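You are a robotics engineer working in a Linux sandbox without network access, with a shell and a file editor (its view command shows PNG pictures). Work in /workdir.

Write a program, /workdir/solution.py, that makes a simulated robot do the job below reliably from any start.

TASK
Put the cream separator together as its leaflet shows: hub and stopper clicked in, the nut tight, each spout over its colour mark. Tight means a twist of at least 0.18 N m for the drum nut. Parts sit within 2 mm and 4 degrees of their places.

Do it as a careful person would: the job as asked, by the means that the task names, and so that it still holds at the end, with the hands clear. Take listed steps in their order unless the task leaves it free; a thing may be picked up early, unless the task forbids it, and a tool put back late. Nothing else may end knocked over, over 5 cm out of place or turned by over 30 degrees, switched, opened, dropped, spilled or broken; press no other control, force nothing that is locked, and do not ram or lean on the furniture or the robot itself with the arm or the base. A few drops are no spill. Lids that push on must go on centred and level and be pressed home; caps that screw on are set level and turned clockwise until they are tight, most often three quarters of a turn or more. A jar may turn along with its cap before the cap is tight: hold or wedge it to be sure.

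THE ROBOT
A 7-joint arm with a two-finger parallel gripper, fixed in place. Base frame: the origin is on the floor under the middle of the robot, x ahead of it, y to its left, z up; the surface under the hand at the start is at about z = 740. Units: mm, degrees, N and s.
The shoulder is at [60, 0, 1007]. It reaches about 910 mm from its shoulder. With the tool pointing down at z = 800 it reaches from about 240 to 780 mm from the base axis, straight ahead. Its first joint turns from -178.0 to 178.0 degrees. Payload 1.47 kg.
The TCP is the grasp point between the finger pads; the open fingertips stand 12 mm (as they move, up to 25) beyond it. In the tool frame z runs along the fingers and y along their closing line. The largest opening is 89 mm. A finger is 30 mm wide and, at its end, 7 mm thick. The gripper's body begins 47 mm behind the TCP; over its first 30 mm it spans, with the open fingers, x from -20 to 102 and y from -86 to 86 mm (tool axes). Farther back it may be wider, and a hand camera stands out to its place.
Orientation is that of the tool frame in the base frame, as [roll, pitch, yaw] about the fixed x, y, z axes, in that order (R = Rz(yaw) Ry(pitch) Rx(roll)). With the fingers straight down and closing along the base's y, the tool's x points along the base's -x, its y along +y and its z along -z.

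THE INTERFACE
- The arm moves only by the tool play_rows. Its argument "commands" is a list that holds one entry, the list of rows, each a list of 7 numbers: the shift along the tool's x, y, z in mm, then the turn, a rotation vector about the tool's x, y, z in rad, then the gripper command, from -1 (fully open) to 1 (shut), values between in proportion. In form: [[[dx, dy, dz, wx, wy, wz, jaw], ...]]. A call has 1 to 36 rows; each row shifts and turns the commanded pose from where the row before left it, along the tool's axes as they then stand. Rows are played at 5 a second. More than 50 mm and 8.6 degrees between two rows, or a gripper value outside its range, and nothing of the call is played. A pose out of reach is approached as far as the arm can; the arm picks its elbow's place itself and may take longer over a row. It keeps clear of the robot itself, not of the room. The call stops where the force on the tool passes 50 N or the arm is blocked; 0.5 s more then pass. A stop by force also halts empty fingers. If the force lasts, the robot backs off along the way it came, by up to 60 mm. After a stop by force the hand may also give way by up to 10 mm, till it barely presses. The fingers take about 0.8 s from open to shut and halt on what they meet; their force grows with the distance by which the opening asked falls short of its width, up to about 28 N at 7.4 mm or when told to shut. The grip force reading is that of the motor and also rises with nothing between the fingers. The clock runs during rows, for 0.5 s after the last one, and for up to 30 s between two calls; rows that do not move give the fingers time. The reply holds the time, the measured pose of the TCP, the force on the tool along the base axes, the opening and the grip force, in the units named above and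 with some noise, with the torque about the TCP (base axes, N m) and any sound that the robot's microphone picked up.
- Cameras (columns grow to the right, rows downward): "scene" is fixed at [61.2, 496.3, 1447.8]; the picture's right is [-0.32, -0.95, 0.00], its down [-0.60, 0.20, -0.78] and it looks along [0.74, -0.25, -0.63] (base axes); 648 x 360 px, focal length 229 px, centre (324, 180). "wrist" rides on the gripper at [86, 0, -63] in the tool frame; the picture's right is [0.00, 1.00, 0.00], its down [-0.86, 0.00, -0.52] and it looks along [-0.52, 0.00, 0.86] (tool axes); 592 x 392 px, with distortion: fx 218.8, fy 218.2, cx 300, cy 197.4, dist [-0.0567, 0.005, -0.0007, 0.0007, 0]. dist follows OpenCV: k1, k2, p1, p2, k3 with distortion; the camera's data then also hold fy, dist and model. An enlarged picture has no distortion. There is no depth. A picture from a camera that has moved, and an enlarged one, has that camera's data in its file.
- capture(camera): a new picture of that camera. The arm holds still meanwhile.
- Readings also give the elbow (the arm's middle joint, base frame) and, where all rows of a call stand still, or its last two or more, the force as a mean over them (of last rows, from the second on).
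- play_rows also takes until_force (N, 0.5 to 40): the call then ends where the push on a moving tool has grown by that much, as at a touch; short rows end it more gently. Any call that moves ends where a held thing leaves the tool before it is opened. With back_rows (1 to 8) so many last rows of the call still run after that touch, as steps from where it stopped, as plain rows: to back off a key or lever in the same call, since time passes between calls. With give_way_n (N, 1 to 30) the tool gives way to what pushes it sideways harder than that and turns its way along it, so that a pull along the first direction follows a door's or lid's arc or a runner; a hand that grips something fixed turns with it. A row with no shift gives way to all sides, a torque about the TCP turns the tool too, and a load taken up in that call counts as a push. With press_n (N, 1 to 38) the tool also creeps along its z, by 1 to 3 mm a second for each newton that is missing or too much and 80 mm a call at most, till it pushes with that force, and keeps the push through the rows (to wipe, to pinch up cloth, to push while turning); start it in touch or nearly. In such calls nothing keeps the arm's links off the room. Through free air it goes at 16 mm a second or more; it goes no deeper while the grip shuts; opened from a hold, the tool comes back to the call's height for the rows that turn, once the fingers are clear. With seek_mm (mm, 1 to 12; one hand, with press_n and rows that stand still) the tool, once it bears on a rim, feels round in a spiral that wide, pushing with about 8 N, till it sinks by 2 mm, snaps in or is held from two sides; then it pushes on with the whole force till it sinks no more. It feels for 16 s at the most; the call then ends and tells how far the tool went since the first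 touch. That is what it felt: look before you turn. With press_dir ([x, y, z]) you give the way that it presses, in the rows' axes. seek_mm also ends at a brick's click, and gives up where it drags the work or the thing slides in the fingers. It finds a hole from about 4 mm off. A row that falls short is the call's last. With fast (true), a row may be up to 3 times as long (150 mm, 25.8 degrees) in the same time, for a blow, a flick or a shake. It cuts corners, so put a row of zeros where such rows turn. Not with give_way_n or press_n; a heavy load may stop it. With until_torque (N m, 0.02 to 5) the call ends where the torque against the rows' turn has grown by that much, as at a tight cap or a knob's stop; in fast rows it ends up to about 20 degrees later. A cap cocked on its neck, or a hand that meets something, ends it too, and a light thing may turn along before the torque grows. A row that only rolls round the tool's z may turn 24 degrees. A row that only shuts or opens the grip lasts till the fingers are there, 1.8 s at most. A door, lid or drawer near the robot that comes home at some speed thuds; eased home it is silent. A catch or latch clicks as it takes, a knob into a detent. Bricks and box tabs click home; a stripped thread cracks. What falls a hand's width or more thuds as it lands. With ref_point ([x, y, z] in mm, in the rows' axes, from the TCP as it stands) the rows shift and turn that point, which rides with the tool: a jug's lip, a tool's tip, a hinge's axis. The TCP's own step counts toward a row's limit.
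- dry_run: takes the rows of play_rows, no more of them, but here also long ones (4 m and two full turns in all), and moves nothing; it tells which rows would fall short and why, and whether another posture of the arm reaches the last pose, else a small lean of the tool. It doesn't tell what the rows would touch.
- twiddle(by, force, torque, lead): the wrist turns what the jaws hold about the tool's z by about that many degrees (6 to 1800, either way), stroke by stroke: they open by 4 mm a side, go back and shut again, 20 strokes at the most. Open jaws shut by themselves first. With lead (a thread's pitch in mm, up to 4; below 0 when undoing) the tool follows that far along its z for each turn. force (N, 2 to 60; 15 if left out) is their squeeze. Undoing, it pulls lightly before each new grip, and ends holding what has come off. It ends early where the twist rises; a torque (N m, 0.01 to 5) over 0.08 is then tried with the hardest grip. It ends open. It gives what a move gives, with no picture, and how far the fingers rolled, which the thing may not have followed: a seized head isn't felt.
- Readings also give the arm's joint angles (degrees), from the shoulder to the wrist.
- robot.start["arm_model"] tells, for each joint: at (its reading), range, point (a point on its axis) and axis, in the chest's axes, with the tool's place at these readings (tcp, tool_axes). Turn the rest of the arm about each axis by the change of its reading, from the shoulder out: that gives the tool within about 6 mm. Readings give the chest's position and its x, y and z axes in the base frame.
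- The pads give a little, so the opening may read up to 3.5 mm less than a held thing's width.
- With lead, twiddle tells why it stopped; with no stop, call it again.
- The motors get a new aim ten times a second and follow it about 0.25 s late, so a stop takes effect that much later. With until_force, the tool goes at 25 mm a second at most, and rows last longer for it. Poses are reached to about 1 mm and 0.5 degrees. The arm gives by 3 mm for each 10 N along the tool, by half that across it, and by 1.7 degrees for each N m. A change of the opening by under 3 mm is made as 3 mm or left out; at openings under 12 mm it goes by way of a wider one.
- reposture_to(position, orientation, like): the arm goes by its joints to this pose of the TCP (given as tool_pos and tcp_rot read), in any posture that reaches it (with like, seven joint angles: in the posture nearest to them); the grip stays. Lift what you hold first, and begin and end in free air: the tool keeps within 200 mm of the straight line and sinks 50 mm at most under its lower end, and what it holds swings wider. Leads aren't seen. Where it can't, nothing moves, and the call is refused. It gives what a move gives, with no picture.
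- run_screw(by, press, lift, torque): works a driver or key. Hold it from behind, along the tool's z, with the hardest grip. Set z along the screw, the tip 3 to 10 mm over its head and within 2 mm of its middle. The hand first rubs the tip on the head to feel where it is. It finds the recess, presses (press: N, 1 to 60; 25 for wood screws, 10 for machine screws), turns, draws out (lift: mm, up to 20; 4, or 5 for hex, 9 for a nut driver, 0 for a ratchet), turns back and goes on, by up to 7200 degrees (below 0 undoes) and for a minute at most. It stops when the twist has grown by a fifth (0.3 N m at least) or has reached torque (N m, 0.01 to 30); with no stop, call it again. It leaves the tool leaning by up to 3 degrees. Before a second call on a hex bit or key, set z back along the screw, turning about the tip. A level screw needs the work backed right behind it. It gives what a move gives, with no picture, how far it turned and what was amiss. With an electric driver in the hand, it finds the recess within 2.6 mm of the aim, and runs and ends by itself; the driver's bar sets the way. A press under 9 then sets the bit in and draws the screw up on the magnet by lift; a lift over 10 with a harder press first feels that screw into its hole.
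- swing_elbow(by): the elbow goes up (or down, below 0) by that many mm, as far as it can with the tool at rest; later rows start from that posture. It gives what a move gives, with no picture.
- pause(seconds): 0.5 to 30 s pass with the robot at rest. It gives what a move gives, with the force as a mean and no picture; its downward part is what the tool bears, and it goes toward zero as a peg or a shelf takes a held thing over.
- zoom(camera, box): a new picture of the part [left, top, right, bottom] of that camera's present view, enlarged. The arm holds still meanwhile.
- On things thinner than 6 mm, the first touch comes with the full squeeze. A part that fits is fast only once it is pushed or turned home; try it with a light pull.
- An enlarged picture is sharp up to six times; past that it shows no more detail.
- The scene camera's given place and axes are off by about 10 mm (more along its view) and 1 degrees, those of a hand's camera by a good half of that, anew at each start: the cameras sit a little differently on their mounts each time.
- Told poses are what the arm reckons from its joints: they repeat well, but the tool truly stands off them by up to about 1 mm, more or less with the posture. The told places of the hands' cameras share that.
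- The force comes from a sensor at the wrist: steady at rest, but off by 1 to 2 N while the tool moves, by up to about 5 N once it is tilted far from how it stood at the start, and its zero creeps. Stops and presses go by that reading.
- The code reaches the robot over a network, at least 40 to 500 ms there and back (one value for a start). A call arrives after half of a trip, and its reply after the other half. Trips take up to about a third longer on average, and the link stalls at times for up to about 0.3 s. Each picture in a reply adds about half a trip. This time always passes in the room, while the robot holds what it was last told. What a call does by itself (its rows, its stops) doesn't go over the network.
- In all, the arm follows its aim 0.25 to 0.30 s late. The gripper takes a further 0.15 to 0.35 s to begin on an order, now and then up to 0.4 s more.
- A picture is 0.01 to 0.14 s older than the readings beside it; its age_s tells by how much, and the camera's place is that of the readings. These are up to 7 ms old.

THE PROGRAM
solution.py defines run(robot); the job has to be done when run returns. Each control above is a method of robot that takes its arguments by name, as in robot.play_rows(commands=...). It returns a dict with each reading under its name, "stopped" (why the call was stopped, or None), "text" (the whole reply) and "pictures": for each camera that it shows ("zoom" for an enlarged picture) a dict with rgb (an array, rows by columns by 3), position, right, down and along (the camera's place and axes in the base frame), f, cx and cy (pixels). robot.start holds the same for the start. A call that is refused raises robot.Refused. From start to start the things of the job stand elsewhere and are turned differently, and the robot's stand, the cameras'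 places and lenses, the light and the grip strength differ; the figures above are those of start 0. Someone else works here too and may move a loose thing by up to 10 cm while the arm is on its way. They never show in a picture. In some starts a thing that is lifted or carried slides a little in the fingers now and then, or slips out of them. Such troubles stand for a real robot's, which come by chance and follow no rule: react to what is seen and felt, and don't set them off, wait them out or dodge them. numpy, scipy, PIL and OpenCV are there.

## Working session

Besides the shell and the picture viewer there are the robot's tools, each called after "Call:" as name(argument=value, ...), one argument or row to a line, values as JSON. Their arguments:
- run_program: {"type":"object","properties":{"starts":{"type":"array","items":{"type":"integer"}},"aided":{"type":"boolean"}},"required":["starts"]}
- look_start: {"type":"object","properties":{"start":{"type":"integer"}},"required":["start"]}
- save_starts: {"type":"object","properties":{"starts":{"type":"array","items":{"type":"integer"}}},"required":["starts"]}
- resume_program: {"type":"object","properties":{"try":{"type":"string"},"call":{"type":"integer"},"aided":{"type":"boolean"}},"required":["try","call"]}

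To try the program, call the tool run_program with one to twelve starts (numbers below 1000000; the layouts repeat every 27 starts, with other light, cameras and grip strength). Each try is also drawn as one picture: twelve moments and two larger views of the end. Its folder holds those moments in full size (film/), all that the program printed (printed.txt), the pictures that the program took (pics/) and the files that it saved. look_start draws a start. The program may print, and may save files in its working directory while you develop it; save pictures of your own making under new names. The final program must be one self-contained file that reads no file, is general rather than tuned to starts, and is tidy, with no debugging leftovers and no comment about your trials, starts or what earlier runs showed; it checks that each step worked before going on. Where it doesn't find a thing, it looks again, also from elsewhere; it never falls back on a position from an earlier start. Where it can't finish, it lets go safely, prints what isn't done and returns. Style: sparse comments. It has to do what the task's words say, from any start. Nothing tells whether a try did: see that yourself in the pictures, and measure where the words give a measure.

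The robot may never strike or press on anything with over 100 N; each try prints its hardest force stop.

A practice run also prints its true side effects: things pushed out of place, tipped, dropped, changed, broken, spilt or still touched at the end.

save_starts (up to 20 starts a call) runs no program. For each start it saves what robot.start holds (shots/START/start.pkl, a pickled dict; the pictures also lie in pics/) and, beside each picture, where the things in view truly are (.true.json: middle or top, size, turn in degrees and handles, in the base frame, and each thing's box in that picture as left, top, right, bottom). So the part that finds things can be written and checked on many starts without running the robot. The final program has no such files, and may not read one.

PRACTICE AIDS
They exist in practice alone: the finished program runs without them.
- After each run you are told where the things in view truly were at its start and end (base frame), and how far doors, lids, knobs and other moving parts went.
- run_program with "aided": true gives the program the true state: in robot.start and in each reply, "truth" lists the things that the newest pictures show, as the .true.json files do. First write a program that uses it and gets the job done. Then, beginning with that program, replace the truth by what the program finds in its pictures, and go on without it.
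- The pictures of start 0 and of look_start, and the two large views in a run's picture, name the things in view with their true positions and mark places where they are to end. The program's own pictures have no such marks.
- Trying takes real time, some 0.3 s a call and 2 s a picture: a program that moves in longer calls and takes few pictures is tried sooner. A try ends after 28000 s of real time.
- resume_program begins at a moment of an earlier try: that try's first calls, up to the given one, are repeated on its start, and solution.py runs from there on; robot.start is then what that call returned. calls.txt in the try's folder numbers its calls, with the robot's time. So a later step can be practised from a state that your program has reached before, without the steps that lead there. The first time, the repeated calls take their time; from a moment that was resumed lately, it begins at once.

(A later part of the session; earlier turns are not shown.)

View /tmp/m.png

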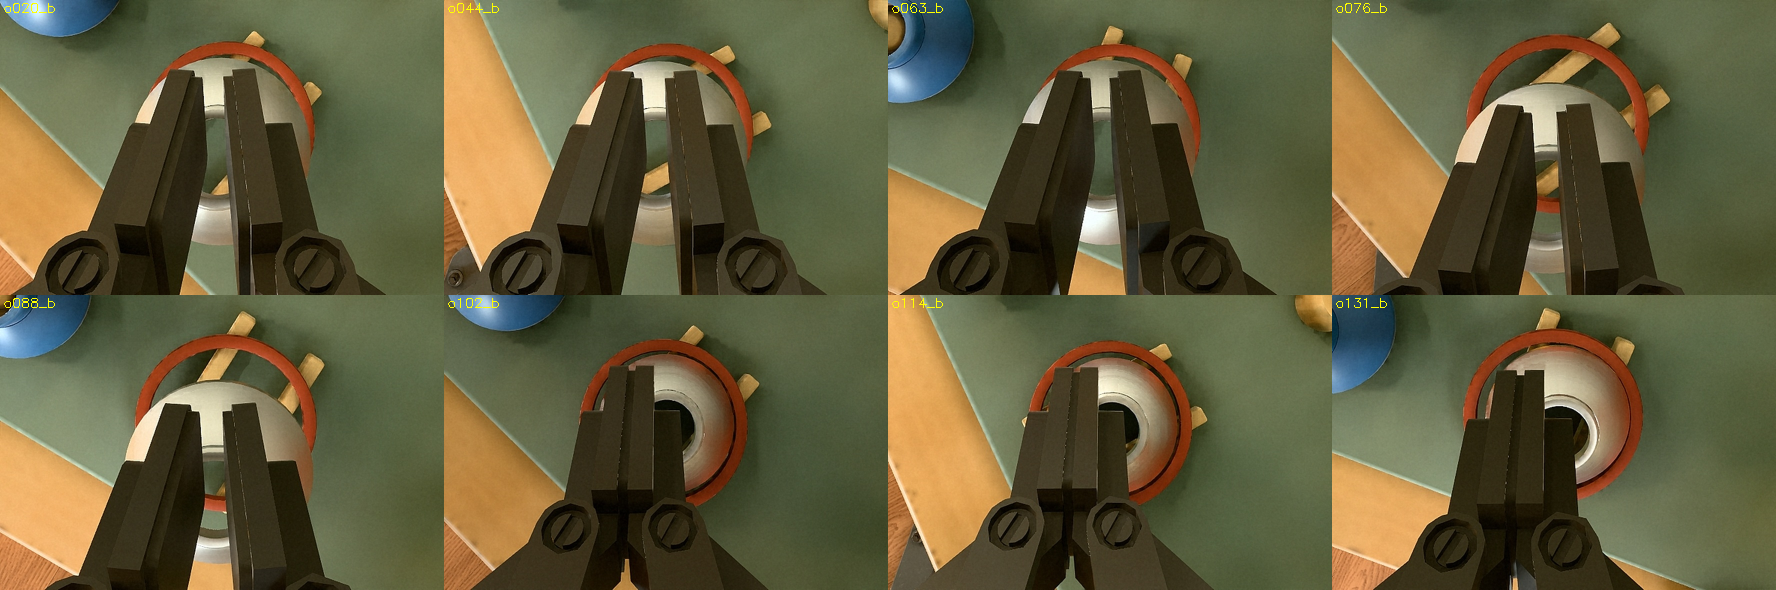

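```bash
cd /workdir && ls && wc -l src/*.py && cat dev/t_inside.py
```

```text
dev
mkdev.sh
mkexp.sh
pics
py
runs
shots
solution.py
src
start0
summ.py
   133 src/a_geom.py
   157 src/b_shapes.py
   262 src/c_vision.py
   258 src/d_detect.py
   134 src/e_scene.py
   144 src/f_arm.py
    98 src/g_grips.py
   286 src/h_worker.py
   638 src/i_job.py
  2110 total

RESUME='/workdir/runs/044_start11/state132.pkl'
def tweak(j):
    def assemble():
        s=j.scene; arm=j.arm
        g=[t for t in s.loose if t.shape is GASKET][0]
        d=min((t for t in s.loose if t.shape is DISC),key=lambda t:norm(t.middle-g.middle))
        yaw0=j.azimuth(d.middle)
        for k,(mode,lean,deep,yaw) in enumerate([('in',40,4,0),('in',40,3,20),('in',40,5,-20),('in',25,3,10),('in',25,2.2,-10),('wall',40,1.5,0),('wall',40,2.5,20),('wall',25,2,-20)]):
            w0=0 if mode=='in' else 12
            arm.grip(w0)
            R=tool_down(yaw0+yaw,lean); c=R@[-15,0 if mode=='in' else 10.8,finger_tip(w0)]
            j.travel(Pose(d.pose((0,0,18))-c-R[:,2]*50,R))
            j.confirm(d)
            if mode=='wall': c=R@[-15,9.5,finger_tip(w0)]
            T=Pose(d.pose((0,0,18-deep))-c,R)
            arm.move(T.shifted(UP*12)); arm.trim(T.shifted(UP*12)); t=arm.feel(T,step=1.5); z=arm.pose.p-T.p
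            arm.grip(14 if mode=='in' else 0); w=arm.opening; f2=arm.force
            arm.ease_off(UP,12,30); arm.rest(5)
            draw(j.photo(around(d.middle+UP*15,45)),[],'b')
            log('HOLD',mode,lean,deep,'touch',t,r1(z),'w',w,r1(f2),'after',arm.opening,[(t['name'][:6],t['centre'],t['tilt']) for t in DEV.truth if norm((np.array(t['centre'])-g.middle)[:2])<25])
            arm.feel(T,force=2.)
            arm.grip(w0); arm.shift(UP*20)
    j.assemble=assemble
```

```bash
cd /workdir && cat src/i_job.py
```

```text
# ---------------------------------------------------------------- the job

STEPS = [(HUB, 84), (GASKET, 92), *((DISC, 94 + 5 * i) for i in range(5)), (NECKED, 119), (HOOD, 96), (NUT, 150),
         (SKIM, 90), (CREAM, 126), (CHAMBER, 162), (FLOAT, 171), (BOWL, 188), (STOPPER, 198.5)]
# How far above its seat a part may be let go, and the push with which it is set down.
RELEASE = {HUB: (11, 7), GASKET: (2.5, 3), DISC: (None, 3), NECKED: (None, 3), HOOD: (2.5, 6), NUT: (11.5, 4),
           FLOAT: (5, 3), STOPPER: (8, 5)}
PRESSED = HUB, NUT, STOPPER
STEM_LEDGE, TWIST, NUT_OPENING = 132, .27, 44.


def stance(shape, tool):
    """How a part stands to its seat when let go: the gasket tilts, to keep the fingers off the hub's stem."""
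    if shape is not GASKET:
        return Pose()
    out = unit(tool.p * [1, 1, 0])
    return Pose().turned(turn(np.cross(UP, out), 28), out * shape.radius).shifted(-.5 * out)


class Job(Worker):
    def __init__(self, robot):
        super().__init__(robot)
        self.steps, self.marks, self.shunned = list(STEPS), {}, []
        self.last_seen, self.placed = {}, False

    # ------------------------------------------------------------ planning

    def find_mark(self, wanted):
        """Finds the bearing of a spout's mark, from in front of it; anew if the housing has been moved."""
        scene, turns = self.scene, [0, 180, 90, -90] * 2
        for squint in range(24, 60, 5):
            if wanted in self.marks and norm(self.marks[wanted][0] - scene.base.p) < 4:
                return
            views = self.gauge(turns.pop(0))
            for shape, side in (SKIM, 225), (CREAM, 135):
                found = mark_bearing(shape.colour, scene.base, views, scene.loose + scene.tower[1:])
                if found is None:
                    continue
                if min(abs(wrap(found - bearing(view.pose.p - scene.base.p))) for view in views) < squint:
                    self.marks[shape] = scene.base.p, found
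                elif wanted not in self.marks or shape is wanted:
                    turns.insert(0, found + side - self.azimuth(scene.base.p))
        raise Stuck(f'the mark for the {wanted.name} was not found')

    def seat(self, shape, height):
        """Where a part belongs: in the ring beneath it, and as near the housing's axis as that allows."""
        ring = self.scene.ring[1].p
        p = self.scene.base.p + at_height(ring * (.6 if shape.radius > 50 else 1), height)
        return Pose(p, turn(UP, self.marks[shape][1]) if shape.has_chute else np.eye(3))

    def seats(self, shape, height):
        if shape.has_chute:
            self.find_mark(shape)
        return [self.seat(shape, height) * Pose(R=turn(UP, yaw)) for yaw in range(0, 360, 360 if shape.has_chute else 20)]

    def best_seat(self, shape, grip, tool, seats, room, costs=0.):
        """The tool's pose for setting down a part held that way, and its cost."""
        poses = [seat * stance(shape, tool) * tool for seat in seats]
        q, effort = self.effort(poses, [pose.shifted(UP * 90) for pose in poses])
        if shape:
            slope = angle(poses[0](self.camera.mount.p) - seats[0].p, UP)
            effort += crowding(85 - slope, 0, 30)
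        lift = UP * {DISC: 6, NECKED: 6, NUT: 8, FLOAT: 1, GASKET: 3}.get(shape, 0)

        def extra(i):
            links, back = self.kinematics.links(q[i]), -35 * poses[i].axis
            gap, floor = np.min([room.gaps(poses[i].shifted(d), grip.parting, links=links + d) for d in (lift, back)], 0)
            return crowding(gap, -2, 4) + crowding(floor, -9, -2)

        best, cost = cheapest(effort + costs, extra)
        return None if best is None else poses[best], cost

    def plan(self, thing, seats=()):
        """The best way to take the thing, such that it can also be set on one of the seats."""
        ways, room, cloud, known = grasps(thing), Room(self.scene, thing), thing.cloud, {}
        sunk = room.clearance(cloud, box_distance)
        sunk = max(sunk, -2) * (sunk < 2.5)
        tools = [thing.pose * way.tool for way in ways]
        q, costs = self.effort(tools, [t.shifted(UP * 50) for t in tools], [t.shifted(-55 * t.axis) for t in tools])
        for pose in self.shunned:
            costs += [6 * (norm(t.p - pose.p) < 15 and abs(t.R[:, 1] @ pose.R[:, 1]) > .95) for t in tools]

        def extra(i):
            grip, shut = ways[i].grip, tools[i]
            tool = shut.shifted(shut.axis * (finger_tip(grip.width) - finger_tip(grip.opening)))
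            floor = min(room.floor(tool.shifted(-d * tool.axis), grip.opening) for d in (0, 5, 10, 16))
            cost = crowding(min(floor, room.floor(shut, grip.width)) - sunk, *((-1.6, -.3) if grip.shallow else (-.5, 3)))
            if cost < np.inf:
                gap, floor = room.gaps(tool, grip.opening, links=self.kinematics.links(q[i]))
                cost += crowding(min(gap, floor + 9, room.gaps(shut, grip.width)[0] + 2), 0, 7)
            if cost < np.inf:
                cost += crowding(Room.nearest(cloud, tool, hand_boxes(grip.opening)), 1, 3)
                cost += crowding(Room.nearest(cloud, shut, hand_boxes(grip.width)), -2.5, -2)
                cost += crowding(min(min(room.gaps(tool.shifted(-d * tool.axis), grip.opening)) for d in (25, 55)), 0, 7)
            if seats and cost < np.inf:
                local = ways[i].tool
                key = i if thing.shape.has_chute else (grip, *np.round([*local.R[2], local.p[2], norm(local.p)], 2))
                if key not in known:
                    known[key] = self.best_seat(thing.shape, grip, local, seats, room)[1]
                cost += known[key]
            return cost

        best, cost = cheapest(costs + [way.cost for way in ways], extra)
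        return (None if best is None else ways[best]), cost

    # ------------------------------------------------------------ taking

    def locate(self, shape):
        """The loose thing of that shape that is best taken next, searching for it if need be."""
        scene = self.scene
        wanted = [step[0] for step in self.steps]
        for attempt in range(5):
            missing = list((Counter(wanted) - Counter(thing.shape for thing in scene.loose)).elements())
            if shape not in missing or (attempt > 2 and missing.count(shape) < wanted.count(shape)):
                return max((thing for thing in scene.loose if thing.shape is shape),
                           key=lambda thing: thing.middle[2] - .02 * norm(thing.middle - scene.base.p))
            spot = self.last_seen.get(shape)
            if attempt < 2 and spot is not None:
                self.search(missing, spot, (0, 180) if attempt else (-70, 70), (0, 90, 108, 180) if attempt else None)
            elif 2 <= attempt < 4:
                self.survey(wanted, (-70, 70) if attempt == 2 else (0, 180))
        raise Stuck(f'the {shape.name} was not found')

    def forget(self, thing):
        self.scene.loose.remove(thing)
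        self.last_seen[thing.shape] = thing.middle

    def confirm(self, thing):
        """Looks at the thing from where the hand is; tells how far it was from where it was thought."""
        view, others = self.photo(np.vstack([thing.cloud, around(thing.middle, thing.shape.extent + 15)])), self.scene.others(thing)
        levels = () if thing.middle[2] > TABLE + 80 else (TABLE, MAT, MAT + 8)
        now = settle(thing, [view], others, levels, 16)

        def distance(to):
            return max(norm(to.middle - thing.middle), min(angle(to.pose.axis, thing.pose.axis) / 2, 6 / (to.score + .01)))

        moved = distance(now)
        if now.score < .33 or moved > 12:
            self.forget(thing)
            raise Mishap(f'the {thing.shape.name} is not where it was')
        if now.pose.tilt > 1 and thing.views and moved < 6:
            both = settle(now, [view] + thing.views[:2], others, levels, 6)
            if judge(now.shape, both.pose, [view], others, 1., (.3, .3, .3, .5)).score > .88 * now.score:
                now = both
        now.pose = Room(self.scene, thing).grounded(now, unit(view.pose.p - now.middle))
        if now.shape.has_chute:
            aim_chute(now, [view] + thing.views[:2] * int(moved < 3), others)
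        thing.views, moved = [view] + thing.views * int(moved < 6), distance(now)
        thing.pose = now.pose
        return moved

    def pick(self, thing, seats=(), choosy=False):
        """Takes the thing and lifts it; False if there is no way to, or, when choosy, only a poor one."""
        arm = self.arm
        for _ in range(4):
            way, cost = self.plan(thing, seats)
            if way is None or (choosy and cost > 18 and self.plan(thing)[1] < cost - 12):
                return False
            if abs(arm.opening - way.grip.opening) > 3:
                arm.grip(way.grip.opening)
            self.travel(thing.pose * way.tool * Pose(-55 * UP))
            if self.confirm(thing) < 2:
                break
        self.close_on(thing, way)
        self.forget(thing)
        held = arm.pose.inverse() * thing.pose
        self.held, self.grip = Thing(thing.shape, held.shifted(-Y_AXIS * (held * way.tool).p[1])), way.grip
        arm.ease_off(UP, 12, 30)
        self.check_hold()
        return True

    def close_on(self, thing, way):
        grip, tool = way.grip, thing.pose * way.tool
        arm, axis = self.arm, tool.axis
        growth = finger_tip(grip.width) - finger_tip(grip.opening)
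        touched = arm.feel(tool.shifted(-7 * axis), force=4., step=4.)
        if not touched:
            arm.move(tool.shifted(-7 * axis))
            touched = arm.feel(tool.shifted(axis * (growth + 1.5) * grip.shallow), step=1.2)
        short = (tool.p - arm.pose.p) @ axis + growth
        if not touched or short < 2 + way.reach - .7 * grip.reaches[-1]:
            if touched and not grip.shallow:
                arm.shift(-axis * growth)
            arm.grip(0)
            if abs(arm.opening - grip.width + .5) < (3.5 if grip.width > 6 else 2.6):
                return
            arm.grip(grip.opening)
        arm.shift(-55 * axis)
        self.shunned.append(tool)
        self.forget(thing)
        raise Mishap(f'the fingers did not get round the {thing.shape.name}')

    def in_the_way(self, thing):
        """Loose things near the thing, the nearest first, each with whether it lies on it."""
        rows, own = [], thing.cloud[::2]
        for other in self.scene.loose:
            if other is not thing and norm(other.middle - thing.middle) < other.shape.extent + thing.shape.extent + 30:
                d = other.cloud[::2, None] - own
                over = (norm(d[..., :2]) < 2.5) & (d[..., 2] > 0)
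                rows.append((norm(d).min(), other, over.sum() > 2 * np.sum((norm(d[..., :2]) < 2.5) & (d[..., 2] < 0)) + 1))
        return [(other, on) for gap, other, on in sorted(rows, key=lambda row: row[0]) if gap < 30]

    def set_aside(self, thing, seats=()):
        """Moves the thing to where there is room, turned so that it can be taken to the seats."""
        if not self.pick(thing):
            return False
        self.lay_down(seats)
        return True

    def lay_down(self, seats=()):
        scene, shape = self.scene, self.held.shape
        self.sight_held(self.photo((self.arm.pose * self.held.pose)(shape.cloud)))
        own, room = self.held.pose, Room(scene)
        back = unit(own.axis * own.axis[2] - UP + 1e-6 * X_AXIS)
        places, costs = [], []
        for rest, yaw in product(np.radians(shape.rests), range(0, 360, 30)):
            R = turn(UP, yaw) @ swing(own.axis * np.cos(rest) + back * np.sin(rest), UP) @ own.R
            for place, free in scene.free_places(shape, R) if (R @ own.R.T)[2, 2] < -.3 else ():
                places.append(place)
                costs.append(norm(place.p - self.arm.pose.p) / 150 + 8 * (1 - free / 45) ** 2
                             + ((norm((place.p - scene.shoulder)[:2]) - 520) / 90) ** 2
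                             + (rest > 0) * (3 + (wrap(bearing(-place.axis) - self.azimuth(place.p)) / 90) ** 2))
        order = np.argsort(costs)[:1500]
        tool, places, costs = own.inverse(), [places[i] for i in order], np.array(costs)[order]
        choices = []
        while places and len(choices) < 12 and not (choices and choices[-1][0] < 12):
            goal = self.best_seat(None, self.grip, tool, places, room, costs)[0]
            if goal is None:
                break
            laid = Thing(shape, goal * own)
            choices.append((self.plan(laid, seats)[1] if seats else 0, goal, laid))
            costs += [9 * (norm(place.p - laid.pose.p) < 70 and angle(place.axis, laid.pose.axis) < 20) for place in places]
        if not choices:
            raise Stuck(f'there is no room to lay down the {shape.name}')
        _, goal, laid = min(choices, key=lambda choice: choice[0])
        self.travel(goal.shifted(UP * 20))
        self.arm.feel(goal.shifted(-UP * 3), force=2.5)
        self.check_hold()
        self.let_go()
        scene.loose.append(laid)

    def let_go(self):
        arm, shape = self.arm, self.held.shape
        self.last_seen[shape], self.held = (arm.pose * self.held.pose)(shape.middle), None
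        arm.grip(self.grip.parting)
        arm.ease_off(UP if shape is GASKET else -arm.pose.axis, 20, 35)

    # ------------------------------------------------------------ putting on

    def sight_held(self, view):
        """Brings the held part's place in the fingers up to date."""
        tool, (shape, pose) = view.tool, self.held
        pose, pads, others = tool * pose, tool((0, 0, finger_tip(self.grip.width) - 5)), self.scene.others()
        slack = (6, 3 if self.grip.radius else .4, 6, 8)
        best = polish(shape, pose, [view], others, slack, tool.R)
        if best.score < .58:
            slid = [pose.turned(turn(tool.R[:, 1], a), pads).shifted(d * tool.axis) for a in range(-30, 31, 10) for d in (0, 6)]
            slid = best_of([judge(shape, start, [view], others, 3., slack, tool.R) for start in slid])
            slid = polish(shape, slid.pose, [view], others, slack, tool.R, 10)
            best = slid if slid.score > 1.1 * best.score else best
        if best.score > .25:
            if shape.has_chute:
                aim_chute(best, [view], others, 6.)
            self.held.pose = tool.inverse() * best.pose

    def goal(self, height):
        """The tool's pose that sets the held part on its seat, turning it no more than needed."""
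        shape, pose = self.held
        seat, tilt = self.seat(shape, height), stance(shape, pose.inverse())
        now = self.arm.pose * pose * tilt.inverse()
        return Pose(seat.p, seat.R if shape.has_chute else swing(now.axis, UP) @ now.R) * tilt * pose.inverse()

    def sight(self, height):
        """Sees the held part and the tower in one picture."""
        shape, pose = self.held
        view = self.photo(np.vstack([(self.arm.pose * pose)(shape.cloud), around(self.scene.base.p + UP * max(height, 96), 62)]))
        self.sight_held(view)
< truncated lines 280-311 >
...    """Looks and corrects until the held part is straight over its seat."""
        arm = self.arm
        for looks in range(5):
            goal = self.goal(height).shifted(UP * above)
            off = max(norm(goal.p - arm.pose.p), angle(goal.R.T, arm.pose.R.T).max())
            if looks and off < 2.5:
                break
            if arm.feel(goal, force=5., step=5.):
                arm.shift(UP * 10)
            self.check_hold()
            self.sight(height)

    def put_on(self, height):
        shape = self.held.shape
        above = self.carry_over(height)
        for spread in (1.1, 2, 3):
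            self.line_up(height, above)
            if shape.radius > 50:
                self.line_up(height, 15)
            if self.lower(height, spread * (1.8 if shape in (HUB, STOPPER) else 1)):
                return self.let_go()
            self.arm.shift(UP * 10)
        self.arm.shift(UP * above)
        self.lay_down()
        raise Mishap(f'the {shape.name} did not go on')

    def lower(self, height, spread):
        """Lowers the held part till it is near enough its seat; where it catches, tries beside."""
        arm, shape, goal = self.arm, self.held.shape, self.goal(height)
        enough, push = RELEASE.get(shape, (2.5, 3.5))
        if enough is None:
            enough, goal = STEM_LEDGE - height - 5, goal.shifted(UP * 5)
        bearings = (90, 270, 0, 180) if spread < 2 else (90, 270, 30, 210, 150, 330)
        for beside in (np.zeros(3), *(spread * heading(bearing(goal.R[:, 1]) + np.array(bearings)))):
            aim = goal.shifted(beside)
            arm.move(Pose(at_height(aim.p, arm.aim.p[2]), aim.R))
            arm.feel(aim.shifted(-UP * (1 + push / 2)), force=push)
            self.check_hold()
            if arm.pose.p[2] - goal.p[2] < enough:
                return True
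            arm.shift(UP * (3 + push / 2))
        return False

    # ------------------------------------------------------------ making sure

    def inspect(self, shape, height):
        """The part as it now sits on the tower, and whether that is right."""
        scene, seat = self.scene, self.seat(shape, height)
        points = np.vstack([seat(shape.cloud), around(seat.p, 62)])
        toward = bearing(seat.R[:, 0]) + 180 if shape.has_chute else self.azimuth(seat.p)
        views = [self.photo(points)]
        for side in (30, -60, None):
            self.place_tower(views[-1:], others=[(shape, seat)])
            seat, others = self.seat(shape, height), scene.others()
            free = best_of([judge(shape, seat.shifted(UP * z), views, others, 3., (5, 5, 8, 10)) for z in (0, 4, 9, 18)])
            free = settle(free, views, others, (), 10)
            level = judge(shape, seat, views, others, 2.5, (3, 3, .05, .03))
            thing = level if level.score > .92 * free.score else free
            aimed = not shape.has_chute or aim_chute(thing, views, others)
            right = aimed and self.sits(thing, seat)
            if right or side is None:
                return thing, right
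            views = views[-1:] + [self.look(points, slant(toward + side, 22), 220.)]

    @staticmethod
    def sits(thing, seat):
        """Whether the part is on its seat, or, if it has yet to be pressed or screwed home, ready for that."""
        d, shape = thing.pose.p - seat.p, thing.shape
        off, high, tilt = (2.5, RELEASE[shape][0] + 1, 9) if shape in PRESSED else (1.6, 1.6, 2.5)
        off += 2 * (shape in ROAMING)
        turned = shape.has_chute and angle(thing.pose.R[:, 0], seat.R[:, 0]) > 2.5
        return thing.score > .25 and norm(d[:2]) < off and -3 < d[2] < high and thing.pose.tilt < tilt and not turned

    def over_axis(self, level, opening, wrist=None):
        """Brings the upright hand over the tower with its finger ends at that level."""
        arm, scene = self.arm, self.scene
        point = scene.base(at_height(scene.built[-1][1].p, level + finger_tip(opening)))
        poses = [Pose(point, tool_down(yaw)) for yaw in range(0, 360, 15)]
        costs = 0. if wrist is None else ((np.degrees(self.kinematics.reach(poses)[0][:, 6]) - wrist) / 30) ** 2
        pose = self.choose(poses, costs, -20., 10., opening)
        arm.grip(opening)
        self.travel(pose.shifted(UP * 15))
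        arm.move(pose)
        return pose

    def touch(self, pose, level):
        """Feels down from the pose for a top that should be at the level; tells how much higher it is."""
        arm = self.arm
        aim = Pose(at_height(pose.p, self.scene.base.p[2] + level + finger_tip(arm.opening)), pose.R)
        if not arm.feel(aim.shifted(UP * 5), step=3.):
            arm.feel(aim.shifted(-UP * 4), step=1.)
        return arm.pose.p[2] - aim.p[2]

    def press_home(self, level):
        """Presses a part's top till it clicks, giving way sideways so as not to drag the tower."""
        arm = self.arm
        pose = self.over_axis(level + 20, 0.)
        arm.rest(3)
        free = arm.force
        self.touch(pose, level)
        for _ in range(24):
            arm.rest(2)
            force = arm.force - free
            if force[2] > (12 if arm.clicks else 41):
                break
            step = (np.r_[np.clip(.17 * force[:2], -1, 1), -1.6] + .3 * heading(self.azimuth(pose.p))) @ arm.pose.R
            arm.play([[*step, 0, 0, 0, arm.jaw]])
        arm.move(pose.shifted(UP * 10), step=4.)
        if arm.clicks:
            return True
        arm.move(pose)
        high = self.touch(pose, level)
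        arm.move(pose)
        return abs(high) < 1.2

    def stacked(self, level):
        """Feels on both sides of the stem whether the discs stand as high as they should."""
        pose = self.over_axis(self.scene.top + 14, 23.)
        for _ in range(3):
            high = self.touch(pose, level)
            if high < 2:
                break
            self.arm.feel(self.arm.pose.shifted(-UP * 6), force=7.)
            self.arm.shift(UP * 12)
            pose = Pose(pose.p, pose.R @ turn(UP, -60 * np.sign(self.arm.joints[6])))
            self.arm.move(pose)
        self.arm.move(pose)
        return high

    def centre_gasket(self, height):
        """Works the gasket toward the middle of the hub's flange; tells whether it lies flat around the step there."""
        scene = self.scene
        for near in (1.1, 1.1, 1.1, 1.3, 1.5, 1.5):
            seat = self.seat(GASKET, height)
            view = self.look(around(seat.p, 62), slant(self.azimuth(seat.p) + 180, 18), 190.)
            if not self.place_tower([view], others=[(GASKET, seat)]):
                self.gauge()
                continue
            seat = self.seat(GASKET, height)
            riding = [seat.shifted(d * heading(a) + .9 * UP) for d in (2, 4, 6.5, 9, 12) for a in range(0, 360, 20)]
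            gasket = best_of([judge(GASKET, pose, [view], scene.others(), 1.5, (1, 1, .3, .8)) for pose in [seat] + riding])
            off = (gasket.pose.p - seat.p) * [1, 1, 0]
            if gasket.score < .4 or norm(off) < near:
                return gasket.score >= .4
            self.pinch_gasket(seat.p + 2 * UP, off)
        return False

    def pinch_gasket(self, point, off):
        """Pinches the gasket and the flange beneath it into line, leaning to pass the stem."""
        arm, opening = self.arm, min(2 * GASKET.radius + 6 + max(2 * norm(off), 6), 86)
        ways = list(product((0, -15, 15, -30, 30), (-90, 90), (36, 42)))
        poses = [Pose(point, tool_down(bearing(off) + beside + side, lean)) * Pose(UP * (5 - finger_tip(opening)))
                 for beside, side, lean in ways]
        pose = self.choose(poses, np.array([(beside / 12) ** 2 for beside, _, _ in ways]), 0., 4., opening)
        arm.grip(opening)
        self.travel(pose.shifted(UP * 35))
        if not arm.feel(pose, step=3.):
            arm.grip(2 * GASKET.radius + .5)
            arm.grip(opening)
        arm.ease_off(UP, 20, 45)

    def true_up(self, part):
        """Brings a part of the tower onto the housing's axis; tells whether it is near enough."""
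        (shape, place), bias = part, np.zeros(3)
        self.gauge()
        for _ in range(5):
            if norm(place.p[:2]) < .9:
                break
            out = unit(place.p * [1, 1, 0])
            self.nudge(shape, self.scene.base(at_height(-bias, place.p[2])), bearing(out))
            self.gauge()
            bias += .5 * out * (out @ place.p)
        return norm(place.p[:2]) < 1.7

    def nudge(self, shape, seat, off):
        """Closes the fingers on a part where it ought to be; a wide ring is only pushed, by the outer finger."""
        arm, grip = self.arm, GRIPS[shape][0]
        shut, radius = (13.5, shape.radius - 13.5 / 2) if grip.radius else (0, 0)
        point = seat + UP * (grip.height - 2 + finger_tip(grip.width))
        ways = list(product((0, -15, 15, -30, 30), (-90, 90)))
        poses = [Pose(point + radius * heading(off + beside), tool_down(off + beside + flip)) for beside, flip in ways]
        pose = self.choose(poses, np.array([(beside / 10) ** 2 for beside, _ in ways]), -2., 2., grip.opening + 2)
        arm.grip(grip.opening + 2)
        self.travel(pose.shifted(UP * 25))
        if not arm.feel(pose, step=3.):
            arm.trim(pose)
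            arm.grip(shut)
            arm.grip(grip.opening + 2)
        arm.ease_off(UP, 16, 40)

    def tighten(self, nut, height):
        """Screws the nut down and tries its twist; tells whether it is tight on the hood."""
        arm, hood = self.arm, self.scene.built[-2]
        self.take_nut(min(nut.pose.p[2] - self.scene.base.p[2], height + 11), -70)
        arm.play([[0, 0, 0, 0, 0, np.radians(10), arm.jaw]] * 12, press_n=5, until_torque=.3)
        for retries in (3, 2, 1, 0):
            tight = any(self.screw_down() for _ in range(5))
            arm.grip(NUT_OPENING)
            arm.shift(UP * 30)
            self.gauge()
            if not (tight and retries) or norm(hood[1].p[:2]) < 1.45:
                break
            self.take_nut(height, 60)
            arm.play([[0, 0, 0, 0, 0, np.radians(-10), arm.jaw]] * 12)
            arm.grip(NUT_OPENING)
            arm.shift(UP * 30)
            self.true_up(hood)
            self.take_nut(height, -70)
        pose = self.over_axis(self.scene.top + 8, 23.)
        high = self.touch(pose, height + NUT.height)
        arm.move(pose)
        return tight and abs(high) < 2

    def take_nut(self, level, wrist):
        pose = self.over_axis(self.scene.top + 8, NUT_OPENING, wrist)
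        self.arm.feel(Pose(at_height(pose.p, self.scene.base.p[2] + level + 3 + finger_tip(2 * NUT.radius)), pose.R))
        self.arm.grip(0)

    def screw_down(self):
        self.arm.note(self.robot.twiddle(by=1800, force=15, torque=.3, lead=1.5))
        return 'torque' in (self.arm.stopped or '') and self.holds_twist()

    def holds_twist(self):
        arm = self.arm
        arm.rest(3)
        free = arm.twist
        arm.grip(0)
        for _ in range(15):
            arm.play([[0, 0, 0, 0, 0, np.radians(1), arm.jaw]])
            if arm.twist - free > TWIST:
                break
        tight = arm.twist - free > TWIST
        arm.grip(NUT_OPENING)
        return tight

    def finish(self, thing, height):
        if thing.shape is NUT:
            return self.tighten(thing, height)
        if thing.shape in PRESSED and not self.press_home(height + thing.shape.height):
            return False
        return thing.shape not in ROAMING or self.true_up(self.scene.built[-1]) or thing.shape is STOPPER

    def secure(self, shape, height):
        """Finishes the part that was put on and counts it to the tower; where it sits wrong, it is loose again."""
        scene, place = self.scene, Pose(UP * height)
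        if (self.centre_gasket(height) if shape is GASKET else
                shape in (DISC, NECKED) and abs(self.stacked(height + shape.height)) < 2):
            scene.built.append((shape, place))
            return True
        thing, right = self.inspect(shape, height)
        if shape in ROAMING:
            place = Pose(at_height(thing.pose.p - scene.base.p, height), swing(thing.pose.axis, UP) @ thing.pose.R)
        if right and shape not in (GASKET, DISC, NECKED):
            scene.built.append((shape, place))
            try:
                right = self.finish(thing, height)
            finally:
                scene.built.pop()
            if right:
                scene.built.append((shape, place))
                return True
        if thing.score > .3:
            scene.loose.append(thing)
        return False

    # ------------------------------------------------------------ the steps

    def attempt(self, shape, height, choosy):
        seats = self.seats(shape, height)
        if self.held and self.held.shape is not shape:
            self.lay_down()
        if not self.held and not self.placed:
            thing = self.locate(shape)
            near = self.in_the_way(thing)
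            for other, on in near:
                if on and self.set_aside(other):
                    return False
            if not self.pick(thing, seats, choosy):
                if not (self.set_aside(thing, seats) or any(self.set_aside(other) for other, _ in near)):
                    self.forget(thing)
                    raise Mishap(f'there is no way to take the {shape.name}')
                return False
        if not self.placed:
            self.arm.clicks = 0
            self.put_on(height)
            self.placed = True
        secured, self.placed = self.secure(shape, height), False
        if not secured:
            raise Mishap(f'the {shape.name} does not sit right')
        return True

    def mount(self, shape, height):
        for tries in range(12):
            try:
                if self.attempt(shape, height, tries % 3 == 0):
                    return
            except (Mishap, self.robot.Refused) as mishap:
                print(f'Trying again: {mishap}.')
                if not self.held:
                    self.last_seen.setdefault(shape, self.arm.pose.p)
        raise Stuck(f'the {shape.name} could not be put on')

    def assemble(self):
        self.get_bearings()
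        self.survey([shape for shape, _ in self.steps])
        while self.steps:
            self.mount(*self.steps[0])
            self.steps.pop(0)

    def withdraw(self):
        """Lays down what is still in the hand, and takes the hand clear."""
        for _ in range(3):
            try:
                if self.held:
                    self.lay_down()
            except (Stuck, Mishap) as trouble:
                print(f'Laying down: {trouble}.')
        self.arm.shift(UP * 60)


def run(robot):
    job = Job(robot)
    try:
        job.assemble()
        print('The cream separator is put together.')
    except (Stuck, Mishap, robot.Refused) as trouble:
        print(f'Stopped: {trouble}. Not put on: {", ".join(shape.name for shape, _ in job.steps)}.')
    job.withdraw()
```

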